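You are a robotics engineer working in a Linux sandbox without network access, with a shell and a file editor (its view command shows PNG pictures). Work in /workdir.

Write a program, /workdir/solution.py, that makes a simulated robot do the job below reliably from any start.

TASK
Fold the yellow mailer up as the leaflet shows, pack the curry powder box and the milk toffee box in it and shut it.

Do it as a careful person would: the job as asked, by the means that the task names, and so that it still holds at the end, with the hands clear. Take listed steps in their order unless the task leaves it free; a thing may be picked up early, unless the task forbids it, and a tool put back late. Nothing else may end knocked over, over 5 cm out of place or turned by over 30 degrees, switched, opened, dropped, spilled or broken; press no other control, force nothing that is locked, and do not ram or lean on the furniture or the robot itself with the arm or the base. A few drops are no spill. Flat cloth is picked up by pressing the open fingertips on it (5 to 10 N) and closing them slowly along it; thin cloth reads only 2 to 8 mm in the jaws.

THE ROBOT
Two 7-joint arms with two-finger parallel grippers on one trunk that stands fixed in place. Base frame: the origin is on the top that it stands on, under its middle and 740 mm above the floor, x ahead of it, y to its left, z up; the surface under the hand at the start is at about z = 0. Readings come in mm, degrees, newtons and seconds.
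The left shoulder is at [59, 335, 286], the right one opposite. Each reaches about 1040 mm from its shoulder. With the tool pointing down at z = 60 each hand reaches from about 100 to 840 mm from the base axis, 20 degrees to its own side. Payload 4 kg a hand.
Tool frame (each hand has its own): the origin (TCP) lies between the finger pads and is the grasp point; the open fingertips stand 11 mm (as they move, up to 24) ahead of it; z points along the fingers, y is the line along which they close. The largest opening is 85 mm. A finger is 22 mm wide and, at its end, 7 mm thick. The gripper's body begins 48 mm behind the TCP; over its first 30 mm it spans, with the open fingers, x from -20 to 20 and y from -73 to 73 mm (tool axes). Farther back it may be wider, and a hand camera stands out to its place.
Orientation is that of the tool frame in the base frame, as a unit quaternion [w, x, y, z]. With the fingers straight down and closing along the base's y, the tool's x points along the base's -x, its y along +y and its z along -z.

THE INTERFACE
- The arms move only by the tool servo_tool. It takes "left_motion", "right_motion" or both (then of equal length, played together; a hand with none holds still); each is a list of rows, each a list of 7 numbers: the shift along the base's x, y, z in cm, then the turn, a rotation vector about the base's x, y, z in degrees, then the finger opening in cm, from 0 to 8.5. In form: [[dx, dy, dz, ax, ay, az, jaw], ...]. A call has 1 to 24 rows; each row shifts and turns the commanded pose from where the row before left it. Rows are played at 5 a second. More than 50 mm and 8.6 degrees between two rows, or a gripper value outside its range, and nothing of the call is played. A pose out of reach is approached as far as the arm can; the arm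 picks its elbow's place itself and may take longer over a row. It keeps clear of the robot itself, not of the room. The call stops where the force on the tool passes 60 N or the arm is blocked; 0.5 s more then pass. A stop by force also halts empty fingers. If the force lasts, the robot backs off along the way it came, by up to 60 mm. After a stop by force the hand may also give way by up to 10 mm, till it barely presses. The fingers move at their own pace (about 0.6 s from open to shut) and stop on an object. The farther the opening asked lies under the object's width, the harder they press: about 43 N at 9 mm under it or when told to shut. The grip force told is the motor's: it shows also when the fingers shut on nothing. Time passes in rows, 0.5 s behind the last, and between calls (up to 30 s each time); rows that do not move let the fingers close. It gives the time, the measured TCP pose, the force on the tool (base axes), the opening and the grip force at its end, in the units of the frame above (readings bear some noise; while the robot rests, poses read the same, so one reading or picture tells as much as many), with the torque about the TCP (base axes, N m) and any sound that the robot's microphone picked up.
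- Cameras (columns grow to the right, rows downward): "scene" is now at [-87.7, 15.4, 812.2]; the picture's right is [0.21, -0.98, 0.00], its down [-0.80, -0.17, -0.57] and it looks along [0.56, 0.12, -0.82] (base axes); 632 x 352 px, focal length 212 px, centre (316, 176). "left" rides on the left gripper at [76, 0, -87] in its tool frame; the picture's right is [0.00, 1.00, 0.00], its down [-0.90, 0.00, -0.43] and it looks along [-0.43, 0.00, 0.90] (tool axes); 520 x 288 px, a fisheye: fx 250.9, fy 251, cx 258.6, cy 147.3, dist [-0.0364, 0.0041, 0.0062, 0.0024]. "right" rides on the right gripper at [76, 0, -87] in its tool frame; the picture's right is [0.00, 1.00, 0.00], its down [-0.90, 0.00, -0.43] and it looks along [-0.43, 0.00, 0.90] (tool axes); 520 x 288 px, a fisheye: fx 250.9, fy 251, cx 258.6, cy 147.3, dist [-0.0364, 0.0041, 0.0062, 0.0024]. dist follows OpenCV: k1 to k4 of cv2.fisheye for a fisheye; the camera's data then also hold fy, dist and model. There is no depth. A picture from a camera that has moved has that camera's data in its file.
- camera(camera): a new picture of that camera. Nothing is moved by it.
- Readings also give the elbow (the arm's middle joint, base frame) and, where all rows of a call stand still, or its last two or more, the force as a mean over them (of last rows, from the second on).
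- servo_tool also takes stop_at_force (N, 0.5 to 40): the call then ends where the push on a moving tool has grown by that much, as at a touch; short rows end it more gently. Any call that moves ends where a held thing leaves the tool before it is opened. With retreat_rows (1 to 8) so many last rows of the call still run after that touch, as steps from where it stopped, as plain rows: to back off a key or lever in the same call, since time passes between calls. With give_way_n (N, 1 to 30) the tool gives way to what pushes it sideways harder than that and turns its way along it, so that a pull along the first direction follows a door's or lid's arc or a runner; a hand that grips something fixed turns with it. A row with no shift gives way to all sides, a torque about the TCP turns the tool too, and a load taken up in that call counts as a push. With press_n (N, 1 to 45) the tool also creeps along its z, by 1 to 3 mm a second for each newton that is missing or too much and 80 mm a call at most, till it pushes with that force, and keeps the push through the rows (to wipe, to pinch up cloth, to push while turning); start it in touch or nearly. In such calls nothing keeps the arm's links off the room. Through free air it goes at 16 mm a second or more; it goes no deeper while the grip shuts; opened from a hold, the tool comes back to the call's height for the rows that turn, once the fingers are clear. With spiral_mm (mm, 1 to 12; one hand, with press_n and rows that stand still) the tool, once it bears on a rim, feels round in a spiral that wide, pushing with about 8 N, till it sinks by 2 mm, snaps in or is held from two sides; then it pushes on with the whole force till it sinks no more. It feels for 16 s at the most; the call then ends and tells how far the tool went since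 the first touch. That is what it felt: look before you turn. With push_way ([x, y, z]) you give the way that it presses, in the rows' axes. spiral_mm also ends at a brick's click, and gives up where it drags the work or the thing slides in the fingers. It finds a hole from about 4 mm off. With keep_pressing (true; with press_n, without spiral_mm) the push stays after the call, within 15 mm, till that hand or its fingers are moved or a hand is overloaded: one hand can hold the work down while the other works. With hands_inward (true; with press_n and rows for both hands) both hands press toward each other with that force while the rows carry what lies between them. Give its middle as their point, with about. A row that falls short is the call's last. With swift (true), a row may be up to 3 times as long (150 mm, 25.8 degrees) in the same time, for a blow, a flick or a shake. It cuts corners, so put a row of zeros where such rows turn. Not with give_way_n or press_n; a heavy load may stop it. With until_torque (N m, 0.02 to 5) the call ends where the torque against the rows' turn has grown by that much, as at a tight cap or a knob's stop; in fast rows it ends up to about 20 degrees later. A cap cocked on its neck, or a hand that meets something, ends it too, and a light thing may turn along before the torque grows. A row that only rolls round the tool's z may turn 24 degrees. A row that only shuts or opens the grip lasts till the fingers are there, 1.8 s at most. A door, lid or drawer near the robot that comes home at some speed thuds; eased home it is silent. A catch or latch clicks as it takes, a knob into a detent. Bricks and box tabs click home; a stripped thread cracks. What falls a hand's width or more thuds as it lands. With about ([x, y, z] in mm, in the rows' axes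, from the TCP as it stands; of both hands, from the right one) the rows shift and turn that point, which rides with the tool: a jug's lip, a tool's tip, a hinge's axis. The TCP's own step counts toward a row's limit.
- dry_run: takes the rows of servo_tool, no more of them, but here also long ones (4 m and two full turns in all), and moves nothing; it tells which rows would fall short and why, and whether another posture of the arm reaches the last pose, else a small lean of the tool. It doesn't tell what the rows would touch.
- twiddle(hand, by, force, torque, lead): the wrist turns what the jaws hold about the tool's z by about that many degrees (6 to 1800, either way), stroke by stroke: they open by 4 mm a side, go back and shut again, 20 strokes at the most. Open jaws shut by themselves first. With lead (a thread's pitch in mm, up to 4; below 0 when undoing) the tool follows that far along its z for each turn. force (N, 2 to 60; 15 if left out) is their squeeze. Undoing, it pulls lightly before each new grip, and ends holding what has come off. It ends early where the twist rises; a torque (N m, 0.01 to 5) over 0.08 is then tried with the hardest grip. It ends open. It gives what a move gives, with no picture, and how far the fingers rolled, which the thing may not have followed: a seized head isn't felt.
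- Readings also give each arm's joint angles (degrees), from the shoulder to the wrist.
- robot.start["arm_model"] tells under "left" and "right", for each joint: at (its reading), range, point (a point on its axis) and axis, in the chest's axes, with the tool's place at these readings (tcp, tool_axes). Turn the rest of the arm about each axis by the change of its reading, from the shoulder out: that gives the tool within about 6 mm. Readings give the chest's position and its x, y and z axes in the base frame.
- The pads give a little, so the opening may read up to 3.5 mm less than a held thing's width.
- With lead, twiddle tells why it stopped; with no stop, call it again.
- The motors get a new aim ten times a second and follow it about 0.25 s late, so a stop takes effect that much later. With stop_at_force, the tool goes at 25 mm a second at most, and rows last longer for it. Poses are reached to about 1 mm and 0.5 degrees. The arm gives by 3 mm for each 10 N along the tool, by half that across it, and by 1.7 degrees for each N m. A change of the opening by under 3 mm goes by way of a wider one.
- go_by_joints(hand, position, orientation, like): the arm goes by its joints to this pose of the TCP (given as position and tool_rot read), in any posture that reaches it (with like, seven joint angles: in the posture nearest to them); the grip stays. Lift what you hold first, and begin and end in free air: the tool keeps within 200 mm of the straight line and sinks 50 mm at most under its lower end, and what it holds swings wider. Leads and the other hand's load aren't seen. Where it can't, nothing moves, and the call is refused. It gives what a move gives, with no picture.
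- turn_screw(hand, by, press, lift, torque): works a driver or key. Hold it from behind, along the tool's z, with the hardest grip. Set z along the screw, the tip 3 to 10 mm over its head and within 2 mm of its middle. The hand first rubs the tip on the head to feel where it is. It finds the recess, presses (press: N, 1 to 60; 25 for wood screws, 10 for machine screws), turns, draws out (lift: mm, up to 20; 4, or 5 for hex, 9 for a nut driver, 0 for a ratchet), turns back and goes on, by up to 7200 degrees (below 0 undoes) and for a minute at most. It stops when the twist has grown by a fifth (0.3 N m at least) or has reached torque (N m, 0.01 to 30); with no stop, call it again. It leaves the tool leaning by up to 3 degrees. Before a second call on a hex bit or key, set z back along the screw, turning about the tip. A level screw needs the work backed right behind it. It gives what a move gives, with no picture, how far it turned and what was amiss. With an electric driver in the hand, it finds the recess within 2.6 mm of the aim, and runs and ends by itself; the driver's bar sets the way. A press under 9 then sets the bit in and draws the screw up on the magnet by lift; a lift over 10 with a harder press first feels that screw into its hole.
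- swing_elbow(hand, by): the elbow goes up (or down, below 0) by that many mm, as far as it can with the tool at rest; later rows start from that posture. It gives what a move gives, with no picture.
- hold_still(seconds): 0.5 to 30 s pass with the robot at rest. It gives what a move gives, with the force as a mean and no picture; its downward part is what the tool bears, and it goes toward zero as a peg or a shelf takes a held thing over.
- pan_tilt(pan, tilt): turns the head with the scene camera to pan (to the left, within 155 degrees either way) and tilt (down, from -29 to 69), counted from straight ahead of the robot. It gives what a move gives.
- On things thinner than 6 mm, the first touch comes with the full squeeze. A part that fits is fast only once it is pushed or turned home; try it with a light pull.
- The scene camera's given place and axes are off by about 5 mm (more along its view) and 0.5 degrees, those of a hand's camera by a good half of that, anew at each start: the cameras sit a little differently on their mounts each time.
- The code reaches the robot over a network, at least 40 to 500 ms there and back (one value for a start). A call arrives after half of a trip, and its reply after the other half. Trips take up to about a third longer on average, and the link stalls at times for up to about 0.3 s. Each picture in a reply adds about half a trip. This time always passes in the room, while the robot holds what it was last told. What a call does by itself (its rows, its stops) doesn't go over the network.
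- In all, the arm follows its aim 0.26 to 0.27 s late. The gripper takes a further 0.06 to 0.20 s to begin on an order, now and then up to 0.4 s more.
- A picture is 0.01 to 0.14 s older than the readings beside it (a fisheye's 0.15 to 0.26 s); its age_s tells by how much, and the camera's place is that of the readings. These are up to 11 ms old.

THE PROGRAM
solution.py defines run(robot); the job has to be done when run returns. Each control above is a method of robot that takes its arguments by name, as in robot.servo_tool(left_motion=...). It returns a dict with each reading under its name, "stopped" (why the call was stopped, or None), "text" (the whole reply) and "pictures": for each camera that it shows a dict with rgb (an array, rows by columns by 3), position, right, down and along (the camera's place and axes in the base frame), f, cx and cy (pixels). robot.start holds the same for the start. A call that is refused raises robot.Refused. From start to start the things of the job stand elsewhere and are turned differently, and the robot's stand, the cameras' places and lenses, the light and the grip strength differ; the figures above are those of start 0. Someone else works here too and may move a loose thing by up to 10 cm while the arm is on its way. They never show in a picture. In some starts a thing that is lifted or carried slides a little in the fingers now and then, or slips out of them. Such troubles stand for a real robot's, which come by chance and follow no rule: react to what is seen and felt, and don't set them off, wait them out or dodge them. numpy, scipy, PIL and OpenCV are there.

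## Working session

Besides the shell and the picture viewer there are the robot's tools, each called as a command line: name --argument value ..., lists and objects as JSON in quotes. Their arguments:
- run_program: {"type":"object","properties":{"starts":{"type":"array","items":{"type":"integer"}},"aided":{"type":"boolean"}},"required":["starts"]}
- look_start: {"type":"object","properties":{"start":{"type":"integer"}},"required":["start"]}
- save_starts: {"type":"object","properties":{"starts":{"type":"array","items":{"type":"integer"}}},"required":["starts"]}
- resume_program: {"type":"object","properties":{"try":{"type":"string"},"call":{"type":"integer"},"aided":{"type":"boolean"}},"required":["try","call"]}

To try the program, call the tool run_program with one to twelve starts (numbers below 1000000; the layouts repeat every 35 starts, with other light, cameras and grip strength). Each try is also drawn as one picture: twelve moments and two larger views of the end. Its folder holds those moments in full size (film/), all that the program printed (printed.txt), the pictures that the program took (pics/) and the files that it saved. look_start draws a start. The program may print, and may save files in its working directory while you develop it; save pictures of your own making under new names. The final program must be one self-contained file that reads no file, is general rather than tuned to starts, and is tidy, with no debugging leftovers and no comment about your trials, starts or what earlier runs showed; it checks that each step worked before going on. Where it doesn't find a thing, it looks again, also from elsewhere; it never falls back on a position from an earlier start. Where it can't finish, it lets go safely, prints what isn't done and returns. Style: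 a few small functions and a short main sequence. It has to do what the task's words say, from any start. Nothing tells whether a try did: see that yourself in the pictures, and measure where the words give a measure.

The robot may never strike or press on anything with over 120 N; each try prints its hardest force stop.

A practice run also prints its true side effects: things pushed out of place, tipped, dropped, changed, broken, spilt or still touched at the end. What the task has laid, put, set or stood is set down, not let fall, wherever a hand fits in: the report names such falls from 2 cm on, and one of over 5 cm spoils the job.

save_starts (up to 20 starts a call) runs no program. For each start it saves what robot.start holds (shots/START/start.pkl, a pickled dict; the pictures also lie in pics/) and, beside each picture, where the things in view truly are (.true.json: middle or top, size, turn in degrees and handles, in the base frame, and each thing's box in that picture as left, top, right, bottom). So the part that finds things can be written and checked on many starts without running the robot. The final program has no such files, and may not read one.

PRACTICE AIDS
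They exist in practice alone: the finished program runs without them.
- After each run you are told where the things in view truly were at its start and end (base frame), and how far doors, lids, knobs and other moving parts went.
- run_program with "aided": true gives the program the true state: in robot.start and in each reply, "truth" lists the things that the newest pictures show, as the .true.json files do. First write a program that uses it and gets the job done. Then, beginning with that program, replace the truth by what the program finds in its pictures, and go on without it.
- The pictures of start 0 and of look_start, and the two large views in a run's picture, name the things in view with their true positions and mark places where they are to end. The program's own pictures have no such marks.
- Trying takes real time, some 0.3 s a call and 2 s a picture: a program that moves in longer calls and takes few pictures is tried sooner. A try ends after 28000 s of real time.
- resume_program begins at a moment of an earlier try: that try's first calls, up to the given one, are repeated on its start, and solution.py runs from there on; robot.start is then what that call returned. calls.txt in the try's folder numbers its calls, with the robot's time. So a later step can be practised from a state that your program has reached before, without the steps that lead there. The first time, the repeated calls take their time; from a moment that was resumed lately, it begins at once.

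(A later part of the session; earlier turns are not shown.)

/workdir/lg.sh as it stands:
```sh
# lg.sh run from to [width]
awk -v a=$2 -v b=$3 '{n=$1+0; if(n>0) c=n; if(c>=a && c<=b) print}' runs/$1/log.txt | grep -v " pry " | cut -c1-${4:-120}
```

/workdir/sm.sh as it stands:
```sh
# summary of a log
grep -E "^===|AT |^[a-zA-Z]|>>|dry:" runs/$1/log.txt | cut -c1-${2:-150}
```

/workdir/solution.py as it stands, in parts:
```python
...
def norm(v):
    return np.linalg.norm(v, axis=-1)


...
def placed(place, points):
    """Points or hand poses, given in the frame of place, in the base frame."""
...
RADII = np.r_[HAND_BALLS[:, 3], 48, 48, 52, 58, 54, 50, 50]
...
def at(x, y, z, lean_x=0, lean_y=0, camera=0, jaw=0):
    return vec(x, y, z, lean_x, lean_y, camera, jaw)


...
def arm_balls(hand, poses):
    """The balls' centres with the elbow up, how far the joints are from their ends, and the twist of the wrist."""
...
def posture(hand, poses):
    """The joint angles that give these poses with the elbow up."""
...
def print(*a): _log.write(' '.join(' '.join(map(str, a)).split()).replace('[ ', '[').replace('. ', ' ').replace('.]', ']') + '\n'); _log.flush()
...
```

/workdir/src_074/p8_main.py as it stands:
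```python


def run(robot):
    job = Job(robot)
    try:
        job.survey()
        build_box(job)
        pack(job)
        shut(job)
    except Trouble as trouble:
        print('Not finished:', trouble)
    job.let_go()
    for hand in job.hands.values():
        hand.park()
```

```bash
cd /workdir; cat src/p7_job.py src/p8_main.py src/dev.py src/extra.py
```

```text
# ---------------------------------------------------------------- the goods

def pick_stroke(good, place, upright=False):
    """The ways to take a good lying at place, in the base frame; askew or leaning ones cost more."""
    options = [(turned, askew, lean, aside) for turned in (0, 180)
               for askew in ((0,) if upright else range(-24, 25, 8))
               for lean in ((0,) if upright else range(-50, 51, 10)) for aside in ((0,) if upright else (-6, 0, 6))]
    poses = [at(0, 0, 2 + abs(lean) / 6 + abs(aside) / 2, *spun(vec(lean, aside), askew), turned + askew, good.width)
             for turned, askew, lean, aside in options]
    ways = [[with_jaw(pose, 85), pose + 40 * UP] for pose in poses]
    return Stroke(placed(place, ways), [askew ** 2 / 3 + lean ** 2 / 15 + aside ** 2 * 3 for _, askew, lean, aside in options])


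def best_pick(job, good, place, upright=False, hands=HANDS):
    """The cost, the hand and the pose, in the base frame, of the best way to take a good lying at place."""
    ways = pick_stroke(good, place, upright)
    options = [(ways.best(job.room, hand, ORIGIN, PARKED[OTHER[hand]]), hand) for hand in hands]
    (cost, _, way, _), hand = min(options, key=lambda option: option[0][0])
    return cost, job.hands[hand], with_jaw(way[0], good.width)


def holds_good(hand, good):
    return abs(hand.read('opening') - good.width) < 6


def pick_up(job, good, upright=False):
    """Take a good and lift it just off the table. Gives the hand and its pose, in the base frame, at the grasp."""
    for _ in range(5):
        cost, hand, pose = best_pick(job, good, job.goods[good], upright)
        if cost > TOO_TIGHT:
            raise Trouble(f'the {good.name} is out of reach')
        hand.travel(placed(inverse(job.place), with_jaw(pose, 85) + 70 * UP))
        if job.find_good(good, hand) > 15:
            continue
        pose = best_pick(job, good, job.goods[good], upright, [hand.name])[2]
        local = placed(inverse(job.place), pose)
        hand.travel(with_jaw(local, 85) + 30 * UP)
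        hand.move(with_jaw(local, 85), step=10, stop_at_force=10)
        if hand.pose()[2] < with_jaw(local, 85)[2] + 3:
            hand.grip(good.width - 12, 5)
            hand.shift(12 * Z)
            if holds_good(hand, good):
                hand.loaded = True
                return hand, pose
            hand.touch(12)
            hand.grip(85)
        hand.shift(50 * Z)
    raise Trouble(f'the {good.name} could not be picked up')


def release(hand, good, depth):
    """Open the fingers a little and draw them up."""
    hand.grip(good.width + 9, 4)
    hand.loaded = False
    hand.shift(depth * Z)


def check_held(job, hand, good):
    if not holds_good(hand, good):
        hand.loaded = False
        job.goods[good] = hand.measured()[[0, 1, 5]]
        hand.shift(40 * Z)
        job.find_good(good, hand)
        raise Trouble(f'the {good.name} slipped out of the fingers')


def free_spot(job, hand, good, pose, zone):
    """The pose, in the base frame, of a spot clear of the zone that a straight, low way leads to."""
    room, spots = job.room, GROUND[::3, ::3].reshape(-1, 3)
    spots = spots[(np.minimum(lookup(room.inside, spots), lookup(room.from_things, spots)) > 65) & (norm(spots - pose[:3]) < 600)]
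    standing = placed(job.place, card_balls(job.folds)[:, :3] * (1, 1, 0))[:-1]
    others = [np.r_[place[:2] + 25 * heading(way), 0] for other, place in job.goods.items() if other != good for way in ANY_WAY]
    standing = cKDTree(np.r_[standing, np.reshape(others, (-1, 3)), [(9999, 0, 0)]])
    lines = pose[:3] * (1, 1, 0) + (spots - pose[:3] * (1, 1, 0))[:, None] * np.linspace(0, 1, 12)[:, None]
    tight = np.minimum(standing.query(lines)[0] - 60, np.minimum(lookup(room.inside, lines), lookup(room.from_things, lines)) - 40)
    apart = np.minimum(cKDTree(zone * (1, 1, 0)).query(spots)[0], standing.query(spots)[0])
    cost = norm(spots[:, :2] - pose[:2]) / 4 + np.maximum(0, 160 - apart) + shortage(apart - 85)
    cost += shortage(tight - tight[:, :1].clip(max=15) + 15).max(-1)
    few, turns = np.argsort(cost)[:150], np.arange(-90, 91, 30)
    there = placed(np.c_[np.zeros((7, 2)), turns], pose * (0, 0, 1, 1, 1, 1, 1))[:, None] + np.pad(spots[few], ((0, 0), (0, 4)))
    _, slack, twist = clearance(room, hand.name, np.linspace(pose, there, 5)[1:])
    cost = cost[few] + np.abs(turns)[:, None] / 3 + shortage(np.minimum(slack, 150 - np.abs(np.unwrap(twist, period=360, axis=0)))).max(0)
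    upright = [there * (1, 1, 1, 0, 0, 1, 1) + at(0, 0, 0, camera=camera) for camera in (0, 180)]
    cost += shortage(np.max([clearance(room, name, poses)[1] for name in HANDS for poses in upright], 0) - 10)
    return there[np.unravel_index(cost.argmin(), cost.shape)]


def put_aside(job, good, zone):
    """Move a good, just over the table, to a spot clear of the zone where a hand can take it straight from above."""
    hand, pose = pick_up(job, good)
    there = free_spot(job, hand, good, pose, zone)
    hand.move(placed(inverse(job.place), np.r_[there[:6], hand.jaw]) + 12 * UP, step=25)
    check_held(job, hand, good)
    hand.touch(18, 4)
    job.goods[good] = there[[0, 1, 5]]
    release(hand, good, 45)


def pack_layout(good, folds):
    strokes = [stroke(1, [at(good.set_at, 3, z, camera=270, jaw=good.width) for z in (85, 5)])]
    if good.pushed_to:
        strokes += [stroke(1, [at(x - good.width / 2 - 7, 3, 10, camera=270) for x in (good.set_at - 8, good.pushed_to)])]
    return [Scene(None, strokes)], swept(folds)


def lower_into_box(hand, floor):
    """Lower a held good to the floor; where one end meets a wall, move away from that and try again."""
    for _ in range(6):
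        hand.touch(hand.pose()[2] - floor + 6, 3)
        if hand.pose()[2] < floor + 20:
            return True
        torque = placed((0, 0, -hand.job.place[2]), hand.read('ft_torque'))
        hand.shift(8 * Z)
        hand.shift(-3 * np.sign(torque[0]) * Y)
    return False


def pack_good(job, good, hand, place, nudge=None):
    """Set a good down across the box, as near its side as the hand fits in, and push it on to make room."""
    hand = pick_up(job, good, upright=True)[0]
    hand.travel(np.r_[place[0, :6], hand.jaw])
    check_held(job, hand, good)
    if not lower_into_box(hand, place[1, 2]):
        raise Trouble(f'the {good.name} did not go into the box')
    release(hand, good, 85)
    del job.goods[good]
    if nudge is not None:
        hand.travel(nudge[0] + 40 * UP)
        hand.move(nudge[0], nudge[1], step=10, stop_at_force=8)
        hand.shift(vec(-5, 0, 70))


# ---------------------------------------------------------------- the job

Step = namedtuple('Step', 'name layout act parts')
EARS = [(name, s) for name in ('front ear', 'back ear') for s in SIDES]


def next_step(folds, goods):
    """The first step of the leaflet that is still to do, with the parts that need it."""
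    def wall_down(wall):
        return folds[wall] < 55 and max(folds[f'{wall} ear', s] for s in SIDES) < 45

    loose = [s for s in SIDES if not locked(folds, s)]
    steps = (
        Step('folding the front wall', front_layout, fold_front, SIDES if wall_down('front') else ()),
        Step('lifting the lid', lid_layout, lift_lid, SIDES if folds['back'] < 22 else ()),
        Step('folding the back wall', back_layout, fold_back, SIDES if wall_down('back') else ()),
        Step('folding an ear', ear_layout, fold_ear, [ear for ear in EARS if folds[ear] < 62 and folds['outer', ear[1]] < 15]),
        Step('locking a side', roll_layout, roll_side, [s for s in loose if folds['outer', s] >= 15]),
        Step('raising a side', side_layout, raise_side, loose),
        Step('packing', pack_layout, pack_good, list(goods)[:1]),
        Step('bending a wing', wing_layout, bend_wing, [s for s in SIDES if folds['wing', s] < 82]),
        Step('bending the tuck flap', tuck_layout, bend_tuck, SIDES if folds['tuck'] < 35 else ()),
        Step('shutting the lid', shut_layout, shut_lid, [1] if folds['back'] + folds['lid'] < 172 else ()))
    return next((step for step in steps if step.parts), None)


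class Job:
    """The robot, and what is known of the room, the mailer and the goods."""

    def __init__(self, robot):
        self.robot, self.reading = robot, robot.start
        self.place, self.folds, self.goods = ORIGIN, dict.fromkeys(CREASES, 0.0), {}
        everywhere = np.ones(GROUND.shape[:2], bool)
        self.room = Room(everywhere, TALL * everywhere)
        self.hands = {name: Hand(self, name) for name in HANDS}

    def view(self, hand, unlike=(), target=(0, 10, 20), distance=190):
        """Bring a hand's camera over the mailer, at another bearing than these."""
        turns = [turned for turned in ANY_WAY if all(abs(wrap(turned - other)) > 70 for other in unlike)]
        ways = stroke(1, [at(0, 0, 0, 0, -15, jaw=85)], turns, (40, 30))
        ways = Stroke(ways.ways + np.pad(target - distance * tool_axes(ways.ways)[2], ((0, 0), (0, 0), (0, 4))),
                      ways.cost, card_balls(self.folds))
        if not hand.other.busy:
            hand.other.park()
        hand.travel(ways.best(self.room, hand.name, self.place, hand.other.balls())[2][0])

    def drag(self, hand, hold, start, goal):
        """Drag the flat blank under two fingertips."""
        start, goal = placed(inverse(self.place), placed([start, goal], hold))
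        lead = (goal - start) * FLAT_SLIP / 2
        hand.travel(start - lead + 14 * UP)
        hand.touch(30)
        hand.press(12, rows=2)
        hand.move(goal + lead + (hand.pose()[2] - goal[2]) * UP, step=10, press_n=12, push_way=DOWN)

    def slide(self, path):
        """Move the mailer along the first part of path, as far as one hold allows."""
        flat, turning = self.folds['front'] <= 50, abs(path[1, 2] - path[0, 2]) > 4
        holds = mover(self.folds, turning)
        if flat:
            path = path[:max(2, (np.abs(path[:5, 2] - path[0, 2]).cumsum() < 9).sum())]
        cost = np.array([[holds.own_cost(self.room, hand, place)[0] for place in path] for hand in HANDS])
        cost = np.maximum.accumulate(cost, 1)[:, 1:] - 100 * np.arange(len(path) - 1)[:, None]
        index, last, way = np.unravel_index(cost.argmin(), cost.shape)
        hand, hold, path = self.hands[HANDS[index]], holds.ways[way, 0], path[:last + 2]
        if flat:
            self.drag(hand, hold, path[0], path[-1])
        else:
            pinch_front(hand, hold)
            hand.move(*placed(inverse(self.place), placed(path[1:], hold)), step=20)
            hand.grip(50)
        self.place, hand.busy = path[-1], False
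        hand.shift(50 * Z)
        self.look(hand)

    def clear_goods(self, zone):
        for good, place in list(self.goods.items()):
            if norm(zone[:, :2] - place[:2]).min() < 80:
                put_aside(self, good, zone)

    def workers(self, step):
        """The hands that may do a step. A good to be packed is first brought to where one can take it from above."""
        if step.act is not pack_good:
            return HANDS
        good = step.parts[0]
        if best_pick(self, good, self.goods[good], upright=True)[0] > 200:
            put_aside(self, good, placed(self.place, card_rim(self.folds)))
        return [best_pick(self, good, self.goods[good], upright=True)[1].name]

    def settle(self, step, failed_at):
        """Bring the mailer to where a part of the step can be worked on. Gives that part, the hand and its poses."""
        layouts = {part: step.layout(part, self.folds) for part in step.parts}
        _, goal, part, worker = find_station(self.room, self.place, self.folds, layouts, self.workers(step), failed_at)
        points = layouts[part][1]

        def judge(place):
            cost, ways = arrange(self.room, step.layout(part, self.folds)[0], worker, place)
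            return cost + shortage(card_slack(self.room, place[None], points)[0]), ways

        best, ways = judge(goal)
        needed = placed(goal, np.r_[points[points[:, 2] < 30], np.concatenate(ways)[:, :3]])
        for _ in range(25):
            off = norm(goal[:2] - self.place[:2]) + 2 * abs(wrap(goal[2] - self.place[2]))
            cost, ways = judge(self.place)
            if off < 15 or off < 45 and cost < best + MOVE_COST:
                self.clear_goods(needed)
                return part, self.hands[worker], ways
            path, rim = find_path(self.room, self.place, goal, self.folds), card_rim(self.folds)
            self.clear_goods(np.concatenate([needed, *(placed(place, rim[rim[:, 2] < 30]) for place in path)]))
            self.slide(path)
        raise Trouble('the mailer would not move to where there is room')

    def let_go(self):
        """Take the hands off the card; a good that is still held is set down beside the box."""
        for hand in self.hands.values():
            if hand.loaded:
                self.put_back(hand)
            hand.let_go()

    def put_back(self, hand):
        good = min(self.goods, key=lambda good: abs(good.width - hand.read('opening')))
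        pose = best_pick(self, good, self.goods[good], hands=[hand.name])[2]
        hand.shift(max(0, 90 - hand.pose()[2]) * Z)
        hand.go(np.r_[pose[:6], hand.jaw] + 30 * UP)
        hand.touch(36, 4)
        release(hand, good, 45)

    def attempt(self, step, failed_at):
        """Do a step on one of its parts, and look at the outcome."""
        hand = min(self.hands.values(), key=lambda hand: norm(SHOULDER[hand.name][:2] - self.place[:2]))
        try:
            part, hand, ways = self.settle(step, failed_at)
            step.act(self, part, hand, *ways)
        except (Trouble, self.robot.Refused) as trouble:
            print(f'{step.name}: {trouble}')
        self.let_go()
        self.look(hand)

    def work(self):
        """Go through the steps; one that is not seen to have worked is done again, if need be at another place."""
        failed_at = {}
        while step := next_step(self.folds, self.goods):
            failures = failed_at.setdefault((step.name, *step.parts), [])
            if len(failures) == 5:
                raise Trouble(f'{step.name} did not work')
            self.attempt(step, failures)
            failures.append(self.place)


def run(robot):
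    job = Job(robot)
    try:
        job.survey()
        job.work()
    except (Trouble, robot.Refused) as trouble:
        print('Not finished:', trouble)
    try:
        job.let_go()
        for hand in job.hands.values():
            hand.park()
    except (Trouble, robot.Refused) as trouble:
        print('The hands are not parked:', trouble)


# ================================================================ DEV ONLY
import pickle, sys, time, traceback, builtins
np.set_printoptions(precision=0, suppress=True, linewidth=200)
_log = open('log.txt', 'w')
def print(*a): _log.write(' '.join(' '.join(map(str, a)).split()).replace('[ ', '[').replace('. ', ' ').replace('.]', ']') + '\n'); _log.flush()
TN = {'front wall': 'front', 'back wall': 'back', 'lid': 'lid', 'tuck flap': 'tuck'}
for _s, _w in ((1, 'right'), (-1, 'left')):
    TN.update({f'{_w} {a}': (b, _s) for a, b in (('front ear', 'front ear'), ('back ear', 'back ear'), ('outer wall', 'outer'), ('wall top', 'top'), ('inner wall', 'inner'), ('lid wing', 'wing'))})
def short(k): return {'front': 'F', 'back': 'B', 'lid': 'L', 'tuck': 'T'}[k] if isinstance(k, str) else ''.join(w[0] for w in k[0].split()) + '+-'[k[1] < 0]
class Spy:
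    def __init__(s, r):
        s.r = r; s.start = r.start; s.n = 0; s.T = {}; s.shown = {}; s.job = None; s.seen = {}; s.note(r.start); s.lastm = None
    def note(s, r):
        if 'truth' not in r: return
        s.seen = {t['name']: t for t in r.get('truth', [])}; s.T.update(s.seen)
    def tfolds(s, seen=None):
        return {TN[n[14:]]: t['now'] for n, t in (s.seen if seen is None else seen).items() if n[14:] in TN and n.startswith('yellow') and 'now' in t}
    def tplace(s, n='yellow mailer'):
        m = s.T[n]; return vec(*m['centre'][:2], m['yaw'])
    def __getattr__(s, name):
        f = getattr(s.r, name)
        if not callable(f) or name == 'Refused': return f
        def call(**kw):
            try: r = f(**kw)
            except s.r.Refused as e: print('   refused', name, str(e)[:80]); raise
            s.n += 1; s.note(r)
            if name == 'dry_run' and 'short' in r['text']: print('   dry:', r['text'][:110])
            if name in ('camera', 'dry_run'): return r
            fr = sys._getframe(1); names = []
            while fr and len(names) < 8: names.append(fr.f_code.co_name); fr = fr.f_back
            names = [n for n in names if n not in ('move', 'shift', '<lambda>', 'call', 'swing', 'follow', 'go')]
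            j = s.job; old = j.reading; j.reading = r
            o = f"{s.n} {names[0]}"
            for h in HANDS:
                if h + '_motion' in kw or kw.get('hand') == h:
                    H = j.hands[h]; jw = H.jaw; H.jaw = min(85, float(H.read('opening'))); p = H.pose(); H.jaw = jw
                    o += f" {h[0].upper()}{p[:3]}" + (f"{np.r_[p[3:5], wrap(p[5])]}" if names[0] == 'travel' else f" f{H.force()}") + (f" j{p[6]:.1f}" if .5 < p[6] < 84 else '')
            j.reading = old; ch = ''
            for k, v in s.tfolds().items():
                if abs(v - s.shown.get(k, 0)) > 2: s.shown[k] = v; ch += f' {short(k)}={v:.0f}'
            m = s.seen.get('yellow mailer')
            if m:
                e = placed(inverse(j.place), vec(*m['centre'])); e = np.r_[e[:2], wrap(m['yaw'] - j.place[2]), m['tilt']]
                if s.lastm is None or np.abs(e - s.lastm).max() > 1.6: ch += f' m{e}'; s.lastm = e
            if ch or names[0] not in ('travel', 'park', 'grip', 'pry', 'lift_lid', 'press', 'raise_elbow') or VERBOSE or 'stopped in' in r['text'] and 'limit' in r['text']: print(o, '|' + ch)
            for l in r['text'].split('\n'):
                if l.strip() and not l.startswith(('time:', 'left_', 'right_', 'chest', 'head pan', 'left joints', 'right joints', 'stops so far', 'hardest')) and 'as much as was asked' not in l and 'touch' not in l[:40] and 'left the tool' not in l and name != 'swing_elbow': print('   >>', l[:150])
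            return r
        return call
VERBOSE, STOP, FAILS = False, 99, 2
def pack_pic(p): return dict(p, rgb=cv2.imencode('.png', p['rgb'])[1])
def true_look(job, hand, **kw):
    spy = job.robot; pics = []; seen = {}; used = []; job.looked = getattr(job, 'looked', set())
    for i in range(1 if hand.name in job.looked else 3):
        job.view(hand, used, **kw); used.append(hand.pose()[5])
        for c in ('scene', hand.name)[i > 0:]:
            pics.append(dict(pack_pic(spy.camera(camera=c)['pictures'][c]), camera=c, balls={h: H.balls() for h, H in job.hands.items()}, poses={h: H.measured() for h, H in job.hands.items()})); seen.update(spy.seen)
    job.looked.add(hand.name)
    pickle.dump(dict(pics=pics, place=job.place, folds=dict(job.folds), tplace=spy.tplace(), tfolds=spy.tfolds(seen), tilt=spy.T['yellow mailer']['tilt'], goods={g.name: spy.tplace(g.name) for g in GOODS if g.name in spy.T}), open(f'look{spy.n:04d}.pkl', 'wb'))
    if 'yellow mailer' in seen: job.place = spy.tplace()
    job.folds.update(spy.tfolds(seen)); spy.lastm = np.zeros(4)
    print(spy.n, 'LOOK', job.place, ' '.join(f'{short(k)}={v:.0f}' for k, v in job.folds.items() if abs(v) > 3))
def true_good(job, good, hand):
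    spy = job.robot; p = spy.camera(camera=hand.name)['pictures'][hand.name]; new = spy.tplace(good.name); d = norm(new[:2] - job.goods[good][:2])
    pickle.dump(dict(pics={hand.name: pack_pic(p)}, good=good.name, tplace=new), open(f'good{spy.n:03d}.pkl', 'wb')); job.goods[good] = new; return d
def true_survey(job):
    spy = job.robot
    for h in job.hands.values(): h.park()
    pics = [with_colours(spy.start['pictures']['scene'], 'scene')]
    for pan in (-55, 55, 0):
        spy.pan_tilt(pan=pan, tilt=58); pics.append(with_colours(spy.camera(camera='scene')['pictures']['scene'], 'scene'))
    for c in HANDS: pics.append(with_colours(spy.camera(camera=c)['pictures'][c], c))
    job.place = spy.tplace(); job.goods = {g: spy.tplace(g.name) for g in GOODS}
    pickle.dump(dict(pics=[{k: v for k, v in pack_pic(p).items() if k not in ('red', 'yellow', 'bright')} for p in pics], tplace=job.place, goods={g.name: p for g, p in job.goods.items()}), open('survey.pkl', 'wb'))
    job.room = map_room(pics, job.goods.values())
if TRUTH: Job.look, Job.find_good, Job.survey = true_look, true_good, true_survey
_settle = Job.settle
def settle(job, step, failed_at):
    if len(failed_at) >= FAILS or step.name == STOP: raise SystemExit
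    save(job); t = time.process_time(); out = _settle(job, step, failed_at); save(job)
    print(f'{job.robot.n} AT', step.name.split()[0][:4], step.name.split()[-1], job.place, out[0] if not isinstance(out[0], Good) else '', out[1].name, *[w[0][3:6] for w in out[2]], f't={job.reading["time"]:.0f} cpu={time.process_time()-t:.0f}'); return out
def save(job):
    pickle.dump(dict(n=job.robot.n, place=job.place, folds=job.folds, goods={g.name: p for g, p in job.goods.items()}, room=(job.room.table, job.room.heights), jaws={h: H.jaw for h, H in job.hands.items()}, T=job.robot.T, mounts=getattr(job, 'mounts', None)), open(f'state{job.robot.n:03d}.pkl', 'wb'))
Job.settle = settle
_init, _run = Job.__init__, run
def init(job, robot):
    _init(job, robot); robot.job = job
    if RESUME:
        S = pickle.load(open(RESUME, 'rb')); robot.n = S['n']; robot.T = {**S['T'], **robot.T}
        job.place, job.folds, job.room = S['place'], S['folds'], Room(*S['room']); job.goods = {g: S['goods'][g.name] for g in GOODS if g.name in S['goods']}; robot.shown = dict(job.folds)
        if S['mounts'] is not None: job.mounts = S['mounts']
        for h, H in job.hands.items(): H.jaw = S['jaws'][h]
        job.survey = lambda: None
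Job.__init__ = init
def run(robot):
    try: _run(Spy(robot))
    except SystemExit: pass
    except Exception: _log.write(traceback.format_exc()); _log.flush()
    print('END cpu', round(time.process_time()))
FAILS = 3
```

```bash
cd /workdir; ./sm.sh 079_start25 200 | tail -22; ./lg.sh 079_start25 539 640 130
```

```text
49 AT fold wall [526 432 153] -1 left [20 30 45] [0 0 -90] [-10 -20 180] t=122 cpu=21
143 AT lift lid [506 356 48] -1 left [-10 -10 -90] [0 0 90] [0 25 0] t=307 cpu=9
216 AT fold wall [510 359 48] -1 left [-20 20 135] [0 25 0] t=430 cpu=7
254 AT fold ear [568 353 57] ('back ear', 1) left [-20 0 225] [25 0 325] t=520 cpu=5
305 AT fold ear [428 375 57] ('front ear', 1) left [-20 0 135] [0 -25 270] t=634 cpu=8
341 AT fold ear [429 378 57] ('back ear', -1) right [10 -10 -45] [-35 0 -145] t=706 cpu=0
401 AT fold ear [370 378 72] ('front ear', -1) right [10 10 0] [-5 -25 -90] t=850 cpu=5
467 AT rais side [331 336 72] 1 left [-10 0 270] [0 0 0] [25 0 270] t=973 cpu=7
539 AT lock side [314 380 102] 1 left [0 -3 270] [25 -6 270] [0 -20 270] [0 -3 270] t=1107 cpu=4
602 AT lock side [276 323 87] 1 left [0 -3 270] [25 -6 270] [0 -20 270] [0 -3 270] t=1272 cpu=4
locking a side: the inner wall jammed
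640 AT lock side [278 323 86] 1 left [0 -3 270] [25 -6 270] [0 -20 270] [0 -3 270] t=1357 cpu=2
locking a side: the inner wall jammed
END cpu 87
539 LOOK [314 380 102] F=90 B=69 L=10 fe+=85 be+=88 w+=65 o+=42 i+=19 fe-=82 be-=87 w-=-16
539 AT lock side [314 380 102] 1 left [0 -3 270] [25 -6 270] [0 -20 270] [0 -3 270] t=1107 cpu=4
548 stand_wall R[-84 15 17] f[0 -0 -0] j2.7 | m[2 3 1 0]
549 stand_wall R[-84 12 13] f[-2 2 11] j2.7 | B=74
550 grip R[-84 10 8] f[-2 1 14] j2.7 | B=82
551 travel L[245 14 299][6 -2 -19] | B=86 L=2
555 LOOK [312 382 103] F=90 B=86 fe+=85 be+=88 w+=65 o+=42 i+=19 fe-=82 be-=89 w-=-16
558 travel L[215 -3 60][25 -6 -90] j55.0 | i+=19
559 roll_side L[163 -3 75] f[0 -0 1] j55.0 | o+=59
560 roll_side L[81 -2 38] f[1 2 9] j35.1 | t+=54 i+=43 o+=90 fe+=90 w+=103
561 roll_side L[80 1 37] f[2 1 5] j35.7 | t+=62 i+=36 w+=85
562 roll_side L[81 19 33] f[-8 -6 16] j37.6 | t+=98 i+=29 fe-=81
564 grip L[83 20 34] f[-0 2 1] j37.6 | m[2 1 1 0]
565 touch L[83 20 34] f[0 1 1] j37.6 |
567 grip L[83 19 33] f[-1 3 25] j37.6 | B=88
571 roll_side L[83 19 33] f[-0 1 13] j37.6 |
573 roll_side L[81 -10 77] f[-1 -2 3] j35.2 | t+=67 fe-=83 i+=23 o+=86 m[2 -6 -1 0]
575 grip R[-84 6 2] f[-0 -2 15] j28.9 | w+=81 o+=81 B=84
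576 let_go R[-85 7 2] f[1 -3 8] j28.1 |
577 let_go R[-89 11 78] f[-0 -0 -1] j26.7 | i+=25 t+=70 o+=78
583 travel L[56 -24 138][-1 -29 -91] j59.0 | w+=79 o+=72
588 LOOK [316 384 102] F=89 B=82 fe+=88 be+=90 w+=79 o+=72 t+=71 i+=25 fe-=81 be-=87 w-=-16
593 pinch_front L[-0 -51 31] f[-1 -0 -0] j2.7 | fe+=87 B=75 o+=60 t+=67
594 slide L[-64 2 31] f[0 -0 0] j2.7 | o+=58 m[-51 51 -15 0]
595 grip L[-65 2 34] f[1 -0 -0] j50.2 | B=72 t+=64
596 slide L[0 -52 84] f[1 -0 0] j50.2 | m[-1 -0 0 0]
602 LOOK [276 323 87] F=90 B=72 fe+=87 be+=88 w+=77 o+=72 t+=64 i+=24 fe-=81 be-=87 w-=-16
602 AT lock side [276 323 87] 1 left [0 -3 270] [25 -6 270] [0 -20 270] [0 -3 270] t=1272 cpu=4
611 stand_wall R[-85 14 16] f[1 -0 -1] j2.7 |
612 stand_wall R[-84 13 14] f[-4 2 15] j3.0 | be-=90 B=75 L=-0
613 grip R[-84 11 11] f[-5 1 15] j3.0 | B=79
614 travel L[272 28 284][6 -2 -8] | B=86
615 travel L[154 -37 238][10 -7 -5] | L=-3 w+=15
618 LOOK [277 324 87] F=90 B=88 L=-3 fe+=87 be+=88 w+=15 o+=72 t+=64 i+=24 fe-=82 be-=90 w-=-16
621 grip L[153 -33 111] f[-0 0 -1] j55.5 | B=88
622 travel L[211 -3 65][25 -6 -90] j55.5 | o+=41
623 roll_side L[163 -3 74] f[-0 0 0] j55.5 |
624 roll_side L[86 -5 64] f[2 1 3] j38.4 | i+=28 t+=91 w+=39 fe+=95 be+=95
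locking a side: the inner wall jammed
625 let_go L[86 -5 68] f[-0 0 2] j37.8 | t+=87 fe+=85 be+=88
626 let_go L[85 -5 88] f[-0 -0 -0] j37.8 |
627 grip R[-81 11 3] f[2 1 13] j28.0 | be-=87 fe-=80 i+=23 t+=66 o+=44 B=78
628 let_go R[-84 11 4] f[-0 -0 8] j26.2 |
629 let_go R[-85 10 80] f[-0 0 -0] j26.2 | L=1
635 travel L[56 -18 134][16 -11 -90] j37.8 | t+=62 o+=46
640 LOOK [278 323 86] F=90 B=78 fe+=86 be+=88 w+=40 o+=46 t+=62 i+=23 fe-=80 be-=87 w-=-16
640 AT lock side [278 323 86] 1 left [0 -3 270] [25 -6 270] [0 -20 270] [0 -3 270] t=1357 cpu=2
```

```bash
cd /workdir; ./sm.sh 077_start12 170 | tail -28 | head -14; grep -n "AT lock" runs/077_start12/log.txt
```

```text
320 AT [374 380 72] ('front ear', -1) right [10 10 0] [-5 -25 -90] t=677 cpu=5
374 AT [354 359 72] ('back ear', -1) right [20 10 0] [-30 0 -145] t=786 cpu=3
=== 5 raising a side
415 AT [354 359 72] 1 left [-10 0 270] [0 0 0] [25 0 270] t=892 cpu=0
=== 6 locking a side
488 AT [355 364 87] 1 left [0 -3 270] [25 -6 270] [0 -20 270] [0 -3 270] t=1013 cpu=2
locking a side: the inner wall jammed
544 AT [292 379 102] 1 left [0 -3 270] [25 -6 270] [0 -20 270] [0 -3 270] t=1128 cpu=3
>> heard: click
=== 7 raising a side
607 AT [352 279 -153] -1 left [10 0 0] [0 0 180] [-25 0 -90] t=1267 cpu=8
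=== 8 locking a side
672 AT [353 281 -153] -1 left [20 0 0] [-25 -6 -90] [0 -20 -90] t=1381 cpu=0
>> heard: click
```

```bash
cd /workdir; for r in 077_start12 074_start25 079_start4 079_start19 071_start3; do echo "## $r"; grep -E "roll_side|AT .*(lock|270\] \[0 -20|-90\] \[0 -20)|click|jammed" runs/$r/log.txt | cut -c1-110 | grep -v "^$" | head -24; done; ls runs | tail -32 | tr '\n' ' '
```

```text
## 077_start12
488 AT [355 364 87] 1 left [0 -3 270] [25 -6 270] [0 -20 270] [0 -3 270] t=1013 cpu=2
509 roll_side L[172 -2 66] f[0 -1 0] j55.3 |
510 roll_side L[82 -4 57] f[2 2 7] j31.0 | i+=20 o+=85 fe+=89 B=89
locking a side: the inner wall jammed
544 AT [292 379 102] 1 left [0 -3 270] [25 -6 270] [0 -20 270] [0 -3 270] t=1128 cpu=3
565 roll_side L[173 -3 68] f[1 0 -0] j55.2 | o+=54
566 roll_side L[81 -3 34] f[-3 0 0] j29.5 | t+=10 i+=140 o+=90 fe+=90 be+=90
567 roll_side L[83 26 29] f[-6 0 1] j17.2 | i+=130 t+=37 m[2 -0 0 0]
>> heard: click
574 roll_side L[86 25 12] f[2 -0 10] j11.3 |
576 roll_side L[86 -13 77] f[-0 -0 -0] j24.3 |
672 AT [353 281 -153] -1 left [20 0 0] [-25 -6 -90] [0 -20 -90] t=1381 cpu=0
695 roll_side L[-174 -4 66] f[0 -1 -0] j55.3 | o-=51
696 roll_side L[-78 -1 34] f[2 0 0] j29.6 | i-=133 t-=13 o-=89 fe-=89
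697 roll_side L[-83 25 29] f[5 -3 -0] j16.9 | i-=130 t-=38 m[-2 -1 -1 0]
>> heard: click
705 roll_side L[-86 25 12] f[-2 1 12] j11.3 |
707 roll_side L[-87 -15 76] f[0 0 -0] j24.2 |
## 074_start25
553 AT [328 254 -159] -1 left [0 -3 -90] [-25 -6 -90] [0 -20 -90] [0 -3 -90] t=1100 cpu=2
567 roll_side L[-173 -3 67] f[-0 -1 -1] j55.4 | t-=5 o-=51
568 roll_side L[-79 -2 35] f[2 1 -0] j28.8 | t-=14 i-=134 o-=90 fe-=89 be-=89
569 roll_side L[-85 26 28] f[1 -1 -0] j17.3 | i-=129 t-=39 fe+=82 w+=-4 m[-4 5 -3 0]
>> heard: click
578 roll_side L[-87 28 12] f[-4 1 11] j14.2 |
580 roll_side L[-85 -16 78] f[-1 0 0] j23.6 |
660 AT [354 310 123] 1 left [-20 0 180] [25 -6 270] [0 -20 270] t=1299 cpu=0
678 roll_side L[174 -2 67] f[-0 -1 -0] j55.2 | o+=51
679 roll_side L[79 -2 36] f[-0 1 2] j29.2 | t+=16 i+=131 o+=89 fe+=89
680 roll_side L[84 23 27] f[-7 -2 1] j16.2 | i+=128 t+=41 m[3 -2 0 0]
>> heard: click
687 roll_side L[86 23 12] f[3 1 18] j11.6 |
689 roll_side L[85 -15 76] f[-0 0 1] j23.7 |
shutting the lid: the lid jammed
## 079_start4
536 AT lock side [334 381 96] 1 left [0 -3 270] [25 -6 270] [0 -20 270] [0 -3 270] t=1180 cpu=4
556 roll_side L[163 -3 75] f[1 -0 -1] j55.3 | o+=59
557 roll_side L[81 -3 34] f[-1 1 2] j29.5 | t+=10 i+=140 o+=90
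558 roll_side L[84 24 29] f[-4 -2 1] j17.4 | i+=131 t+=36 m[3 2 1 0]
567 roll_side L[87 25 14] f[6 0 15] j13.7 |
569 roll_side L[86 -13 78] f[0 0 0] j23.7 | i+=77 t+=39 o+=52
612 AT lock side [271 304 82] 1 left [0 -3 270] [25 -6 270] [0 -20 270] [0 -3 270] t=1347 cpu=5
633 roll_side L[164 -2 72] f[0 -0 -0] j55.3 |
634 roll_side L[84 -6 68] f[1 0 4] j39.3 | i+=73 t+=46 fe+=91 o+=56
locking a side: the inner wall jammed
664 AT lock side [272 366 97] 1 left [0 -3 270] [25 -6 270] [0 -20 270] [0 -3 270] t=1466 cpu=4
685 roll_side L[163 -3 75] f[0 -0 0] j55.1 |
686 roll_side L[86 -5 65] f[1 -1 3] j39.1 | t+=46 o+=57 be+=92
locking a side: the inner wall jammed
## 079_start19
1428 AT lock side [274 -163 119] -1 right [0 -3 -90] [-25 -6 -90] [0 -20 -90] [0 -3 -90] t=2985 cpu=0
1449 roll_side R[-163 -4 74] f[0 0 -0] j54.9 | o-=59 F=88
1450 roll_side R[-80 -2 35] f[1 -0 2] j29.2 | t-=14 i-=134 o-=90 fe-=89
1451 roll_side R[-84 26 28] f[4 -3 0] j16.9 | i-=130 t-=39 m[-3 1 0 0]
>> heard: click
1458 roll_side R[-87 25 12] f[-2 2 13] j11.6 |
1460 roll_side R[-86 -15 78] f[-0 -0 0] j24.6 |
1550 AT lock side [417 -209 -16] 1 right [-10 0 180] [25 -6 270] [0 -20 270] t=3235 cpu=4
1572 roll_side R[163 -3 74] f[0 -0 0] j55.3 | o+=59
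1573 roll_side R[80 -3 34] f[-1 -0 -0] j29.2 | t+=14 i+=135 o+=90 fe+=90
1574 roll_side R[82 25 27] f[2 0 -0] j17.0 | i+=129 t+=40
1618 AT lock side [402 -234 -12] 1 right [-20 0 180] [25 -6 270] [0 -20 270] t=3374 cpu=9
1640 roll_side R[163 -3 74] f[0 -1 0] j55.2 |
1641 roll_side R[80 -2 61] f[-1 -2 6] j30.1 | i+=95 fe+=111 o+=58 be+=118
locking a side: the inner wall jammed
1676 AT lock side [365 -197 -12] 1 right [-10 0 180] [25 -6 270] [0 -20 270] t=3495 cpu=9
1693 roll_side R[163 -3 74] f[0 0 0] j55.1 |
1694 roll_side R[78 -2 60] f[1 -1 8] j30.5 | i+=89 o+=71 fe+=88 be+=128
locking a side: the inner wall jammed
## 071_start3
065_start19 065_start24 065_start25 066_start24 067_start12 067_start24 067_start25 068_start12 069_start12 070_start0 070_start12 070_start24 071_start12 071_start25 072_start12 073_start12 074_start12 074_start19 074_start24 074_start25 074_start3 075_start12 076_start12 077_start12 077_start19 077_start24 077_start25 078_start3 079_start19 079_start24 079_start25 079_start4 grep: runs/071_start3/log.txt: No such file or directory
```

```bash
cd /workdir; diff <(sed -n '/^def straddling/,/^def on_panel/p' src_074/p6_steps.py) <(sed -n '/^def straddling/,/^def on_panel/p' src/p6_steps.py); ls runs/079_start25 runs/079_start25/film | head -60 | tr '\n' ' '
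```

```text
12c12,15
<     over = [straddling(x, z, 55, 25) for x, z in ((190, 75), (145, 80), (108, 98), (72, 107), (58, 98), (51, 83))]
---
>     outer = min(45, folds['outer', s])
>     x, _, z = on_panel({**folds, ('outer', 1): outer, ('top', 1): 0, ('inner', 1): 18}, ('inner', 1), 215, 0)
>     under = [(x + 20, z - 24), (88.3, HALF) + 97 * heading(outer + 10), (135, 87)]
>     over = [straddling(x, z, 55, min(25, z - 25)) for x, z in (*under, (108, 98), (72, 107), (58, 98), (51, 83))]
62c65
<     hand.move(over[1], step=15)
---
>     hand.move(*over[1:3], step=15)
64c67
<     if hand.move(*over[2:], step=8, stop_at_force=25):
---
>     if hand.move(*over[3:], step=8, stop_at_force=25):
runs/079_start25: calls.txt film film.png good019.pkl good114.pkl good437.pkl log.txt look0049.pkl look0065.pkl look0106.pkl look0143.pkl look0159.pkl look0216.pkl look0232.pkl look0254.pkl look0271.pkl look0291.pkl look0305.pkl look0321.pkl look0341.pkl look0362.pkl look0383.pkl look0401.pkl look0414.pkl look0433.pkl look0467.pkl look0483.pkl look0525.pkl look0539.pkl look0555.pkl look0588.pkl look0602.pkl look0618.pkl look0640.pkl look0656.pkl look0678.pkl pics printed.txt solution.py state014.pkl state049.pkl state106.pkl state143.pkl state216.pkl state254.pkl state291.pkl state305.pkl state341.pkl state383.pkl state401.pkl state433.pkl state467.pkl state525.pkl state539.pkl state588.pkl state602.pkl state640.pkl survey.pkl  
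```

```bash
cd /workdir; ./lg.sh 079_start4 536 580 130; echo; ./lg.sh 079_start19 1550 1590 130; echo; grep -E "w[+-]=" runs/079_start25/log.txt | grep -v LOOK | head -8 | cut -c1-130
```

```text
536 LOOK [334 381 96] F=89 B=69 L=3 fe+=89 be+=89 o+=42 i+=21 fe-=71 be-=89
536 AT lock side [334 381 96] 1 left [0 -3 270] [25 -6 270] [0 -20 270] [0 -3 270] t=1180 cpu=4
545 stand_wall R[-86 15 19] f[-1 -0 2] j2.8 | m[-1 2 1 0]
546 stand_wall R[-83 11 9] f[-3 -1 9] j3.2 | B=83 m[1 1 1 0]
547 grip R[-83 9 4] f[-4 0 15] j3.2 | B=90 L=-8
549 travel L[145 -18 242][9 -7 -7] | L=-10
552 LOOK [333 383 97] F=89 B=91 L=-10 fe+=89 be+=89 o+=42 i+=21 fe-=71 be-=90
556 roll_side L[163 -3 75] f[1 -0 -1] j55.3 | o+=59
557 roll_side L[81 -3 34] f[-1 1 2] j29.5 | t+=10 i+=140 o+=90
558 roll_side L[84 24 29] f[-4 -2 1] j17.4 | i+=131 t+=36 m[3 2 1 0]
559 grip L[87 25 29] f[2 -2 1] j10.5 | i+=125 t+=52
560 grip L[86 25 29] f[2 -2 1] j12.7 | i+=123
561 touch L[86 26 25] f[-0 -1 0] j13.6 |
562 grip L[86 25 14] f[1 3 23] j13.2 | i+=115 t+=61
563 grip L[88 25 14] f[4 2 26] j9.9 | i+=118
564 grip L[87 24 13] f[4 2 24] j11.7 | i+=109 t+=68
567 roll_side L[87 25 14] f[6 0 15] j13.7 |
568 grip L[86 24 15] f[0 0 2] j23.7 | t+=59
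569 roll_side L[86 -13 78] f[0 0 0] j23.7 | i+=77 t+=39 o+=52
570 grip R[-83 10 1] f[-2 1 13] j28.9 | B=87
571 let_go R[-84 10 1] f[1 -1 6] j27.7 |
572 let_go R[-86 13 79] f[-0 -0 0] j26.8 | L=-3

1550 LOOK [417 -209 -16] F=90 B=86 fe+=85 be+=89 o+=42 i+=18 fe-=89 be-=89 o-=90 t-=90 i-=89
1550 AT lock side [417 -209 -16] 1 right [-10 0 180] [25 -6 270] [0 -20 270] t=3235 cpu=4
1560 touch L[-35 -8 5] f[0 0 1] |
1567 LOOK [418 -210 -16] F=90 B=86 fe+=85 be+=89 o+=42 i+=18 fe-=89 be-=89 o-=90 t-=90 i-=89
1572 roll_side R[163 -3 74] f[0 -0 0] j55.3 | o+=59
1573 roll_side R[80 -3 34] f[-1 -0 -0] j29.2 | t+=14 i+=135 o+=90 fe+=90
1574 roll_side R[82 25 27] f[2 0 -0] j17.0 | i+=129 t+=40
>> stopped in row 7 (left hand): the force on the tool passed its limit at 60 N (the readings are from after the stop); the comman
locking a side: the right arm was stopped in row 7 (left hand): the force on the tool passed its limit at 60 N (the readings are f
1575 let_go L[-34 -10 10] f[0 0 0] | t+=42 m[-2 -2 0 0]
1576 let_go L[-34 -10 85] f[-1 0 -1] | i+=126
1577 let_go R[81 25 33] f[-0 -0 -0] j15.2 | t+=45 m[-1 -1 0 2]
1578 let_go R[80 25 86] f[0 0 -0] j15.2 | m[2 1 -1 9]
1585 travel R[44 11 175][2 -30 -45] j14.8 | m[18 -55 42 30]
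1586 grip R[44 5 186] f[-0 1 -1] | i+=74 t+=25 o+=54 fe+=87 m[68 -4 44 69]
1587 travel R[17 -14 194][2 -22 1] | m[48 -3 58 69]
1588 travel R[-0 -39 203][-0 -15 45] | o+=61 m[10 -22 79 69]
1590 LOOK [422 -234 63] F=90 B=86 fe+=87 be+=88 o+=61 t+=24 i+=74 fe-=89 be-=89 o-=90 t-=90 i-=89

237 fold_back L[-33 7 30] f[-1 12 20] | B=145 be-=-15 w-=-19 L=8 be+=-14 m[5 -12 -5 0]
239 fold_back L[-36 147 56] f[-0 -0 -1] | be-=-11 w-=-16 B=118 L=11 be+=-11
276 fold_ear L[57 48 25] f[1 -1 0] | be+=171 B=63 w+=113
277 fold_ear L[57 33 24] f[0 -1 1] | be+=153 w+=65
369 fold_ear R[-67 32 80] f[-0 -0 -0] | be-=88 w+=58
510 raise_side L[107 -6 85] f[-0 -1 -8] j2.7 | i+=16 t+=0 w+=65 o+=76 m[4 0 0 0]
560 roll_side L[81 -2 38] f[1 2 9] j35.1 | t+=54 i+=43 o+=90 fe+=90 w+=103
561 roll_side L[80 1 37] f[2 1 5] j35.7 | t+=62 i+=36 w+=85
```

```bash
cd /workdir; grep -E "^(55[89]|56[0-8])\b" runs/079_start4/calls.txt | cut -c1-220; echo; grep -E "^(157[5-9]|158[0-3])\b" runs/079_start19/calls.txt | cut -c1-220; grep -n "limit\|60 N" runs/079_*/log.txt | cut -c1-170 | head
```

```text
558 1236.7 s servo_tool
559 1238.4 s servo_tool
560 1239.8 s servo_tool
561 1241.3 s servo_tool
562 1243.3 s servo_tool
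563 1245.8 s servo_tool
564 1247.9 s servo_tool
565 1250.1 s servo_tool
566 1252.4 s servo_tool
567 1253.4 s servo_tool
568 1256.0 s servo_tool

1575 3293.2 s servo_tool
1576 3294.3 s servo_tool
1577 3295.2 s servo_tool
1578 3296.2 s servo_tool
1579 3299.1 s go_by_joints
1580 3300.8 s servo_tool
1581 3303.8 s go_by_joints
1582 3306.6 s go_by_joints
1583 3309.5 s go_by_joints
runs/079_start19/log.txt:468:>> stopped in row 7 (left hand): the force on the tool passed its limit at 60 N (the readings are from after the stop); the commanded pose is
runs/079_start19/log.txt:469:locking a side: the right arm was stopped in row 7 (left hand): the force on the tool passed its limit at 60 N (the readings are from after t
runs/079_start4/log.txt:131:>> stopped in row 16 (right hand): the force on the tool passed its limit at 60 N (the readings are from after the stop); the commanded pose i
runs/079_start4/log.txt:132:folding an ear: the left arm was stopped in row 16 (right hand): the force on the tool passed its limit at 60 N (the readings are from after t
```

```bash
cd /workdir; sed -n 120,140p runs/079_start4/log.txt | cut -c1-330; sed -n 468,469p runs/079_start19/log.txt | cut -c1-400; cat runs/079_start4/printed.txt | head; cat runs/079_start19/printed.txt | head -5
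```

```text
362 fold_ear L[-58 32 26] f[-1 -1 0] | be-=154
363 fold_ear L[-66 32 81] f[0 1 0] | be-=90
364 let_go R[34 -8 6] f[3 1 22] |
365 let_go R[41 -8 60] f[-1 0 0] | m[2 -0 0 0]
377 LOOK [348 434 -115] F=90 B=73 L=4 fe+=89 be+=-20 fe-=-43 be-=90
377 AT fold ear [348 434 -115] ('front ear', -1) left [20 20 -90] [0 -25 -90] t=846 cpu=4
385 travel R[35 -8 16][20 20 -90] | be+=-18 m[0 1 1 2]
386 touch R[35 -8 8] f[-0 0 1] | fe+=87 B=70 m[0 2 1 0]
388 grip R[31 -8 6] f[10 2 29] | fe+=85 m[-3 2 1 0]
393 LOOK [351 436 -114] F=91 B=69 L=4 fe+=85 be+=-16 fe-=-43 be-=90
399 fold_ear L[-88 -24 28] f[-1 1 1] | fe-=112 F=83 be+=-16 m[1 2 0 0]
>> stopped in row 16 (right hand): the force on the tool passed its limit at 60 N (the readings are from after the stop); the commanded pose is now the m
folding an ear: the left arm was stopped in row 16 (right hand): the force on the tool passed its limit at 60 N (the readings are from after the stop); the commanded pose is now the measured one
400 let_go L[-88 -24 35] f[-0 1 0] |
401 let_go L[-88 -25 84] f[0 -0 0] | F=80 fe-=71
402 let_go R[33 -8 13] f[-0 -1 -1] |
403 let_go R[35 -10 83] f[0 -0 0] |
414 LOOK [351 434 -114] F=80 B=70 L=4 fe+=84 be+=-16 fe-=71 be-=90
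419 pinch_front L[-0 -52 29] f[-0 0 0] j2.9 | F=90
420 slide L[-19 44 31] f[-1 -0 -0] j2.9 | m[18 7 -135 1]
422 slide L[0 -51 84] f[-1 -0 1] j50.3 | m[1 1 0 0]
>> stopped in row 7 (left hand): the force on the tool passed its limit at 60 N (the readings are from after the stop); the commanded pose is now the mea
locking a side: the right arm was stopped in row 7 (left hand): the force on the tool passed its limit at 60 N (the readings are from after the stop); the commanded pose is now the measured one
```

```bash
cd /workdir/v; cat > t5.py <<'E'
import sys; sys.path.insert(0,'..')
from solution import *
import builtins
for place,(hn,hp),(wn,wp) in [((351,436,-114),('right',at(31,-8,6,20,20,-90)),('left',at(-88,-24,28,0,-12,-90))),
    ((418,-210,-16),('left',at(-35,-8,5,-10,0,180)),('right',at(82,25,27,0,-37,270,17)))]:
    a,sa,ta=arm_balls(hn,placed(place,hp)); b,sb,tb=arm_balls(wn,placed(place,wp))
    d=norm(a[:,None]-b[None])-RADII[:,None]-RADII[None]
    i=np.unravel_index(d.argmin(),d.shape); builtins.print(d.min(), i, sa,ta,sb,tb, posture(hn,placed(place,hp)[None]), posture(wn,placed(place,wp)[None]))
E
python t5.py; cd ..; grep -l "passed its limit" runs/0[67]*/log.txt; grep -h "passed its limit" runs/0[67]*/log.txt | grep -v "^>>" | cut -c1-120
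```

```text
56.85823250491974 (np.int64(4), np.int64(8)) 44.09521485676396 110.88189475972047 84.68143134844382 80.60749850316574 [[ 61.  69.   0.  46. -29.  49. 111.]] [[-43.  31.  -0. 128. -35.  20. -81.]]
40.3449428291089 (np.int64(11), np.int64(4)) 43.977198456740126 -126.02280154325987 59.23138138322841 -31.206933116054984 [[ 63.  54.   0.  75.  10.  45. 126.]] [[-10.  44.  -0. 117. -71.  39. -31.]]
runs/074_start25/log.txt
runs/077_start24/log.txt
runs/079_start19/log.txt
runs/079_start4/log.txt
shutting the lid: the left arm was stopped in row 3 (left hand): the force on the tool passed its limit at 60 N (the rea
folding the front wall: the left arm was stopped in row 24 (left hand): the force on the tool passed its limit at 61 N (
locking a side: the right arm was stopped in row 7 (left hand): the force on the tool passed its limit at 60 N (the read
folding an ear: the left arm was stopped in row 16 (right hand): the force on the tool passed its limit at 60 N (the rea
```

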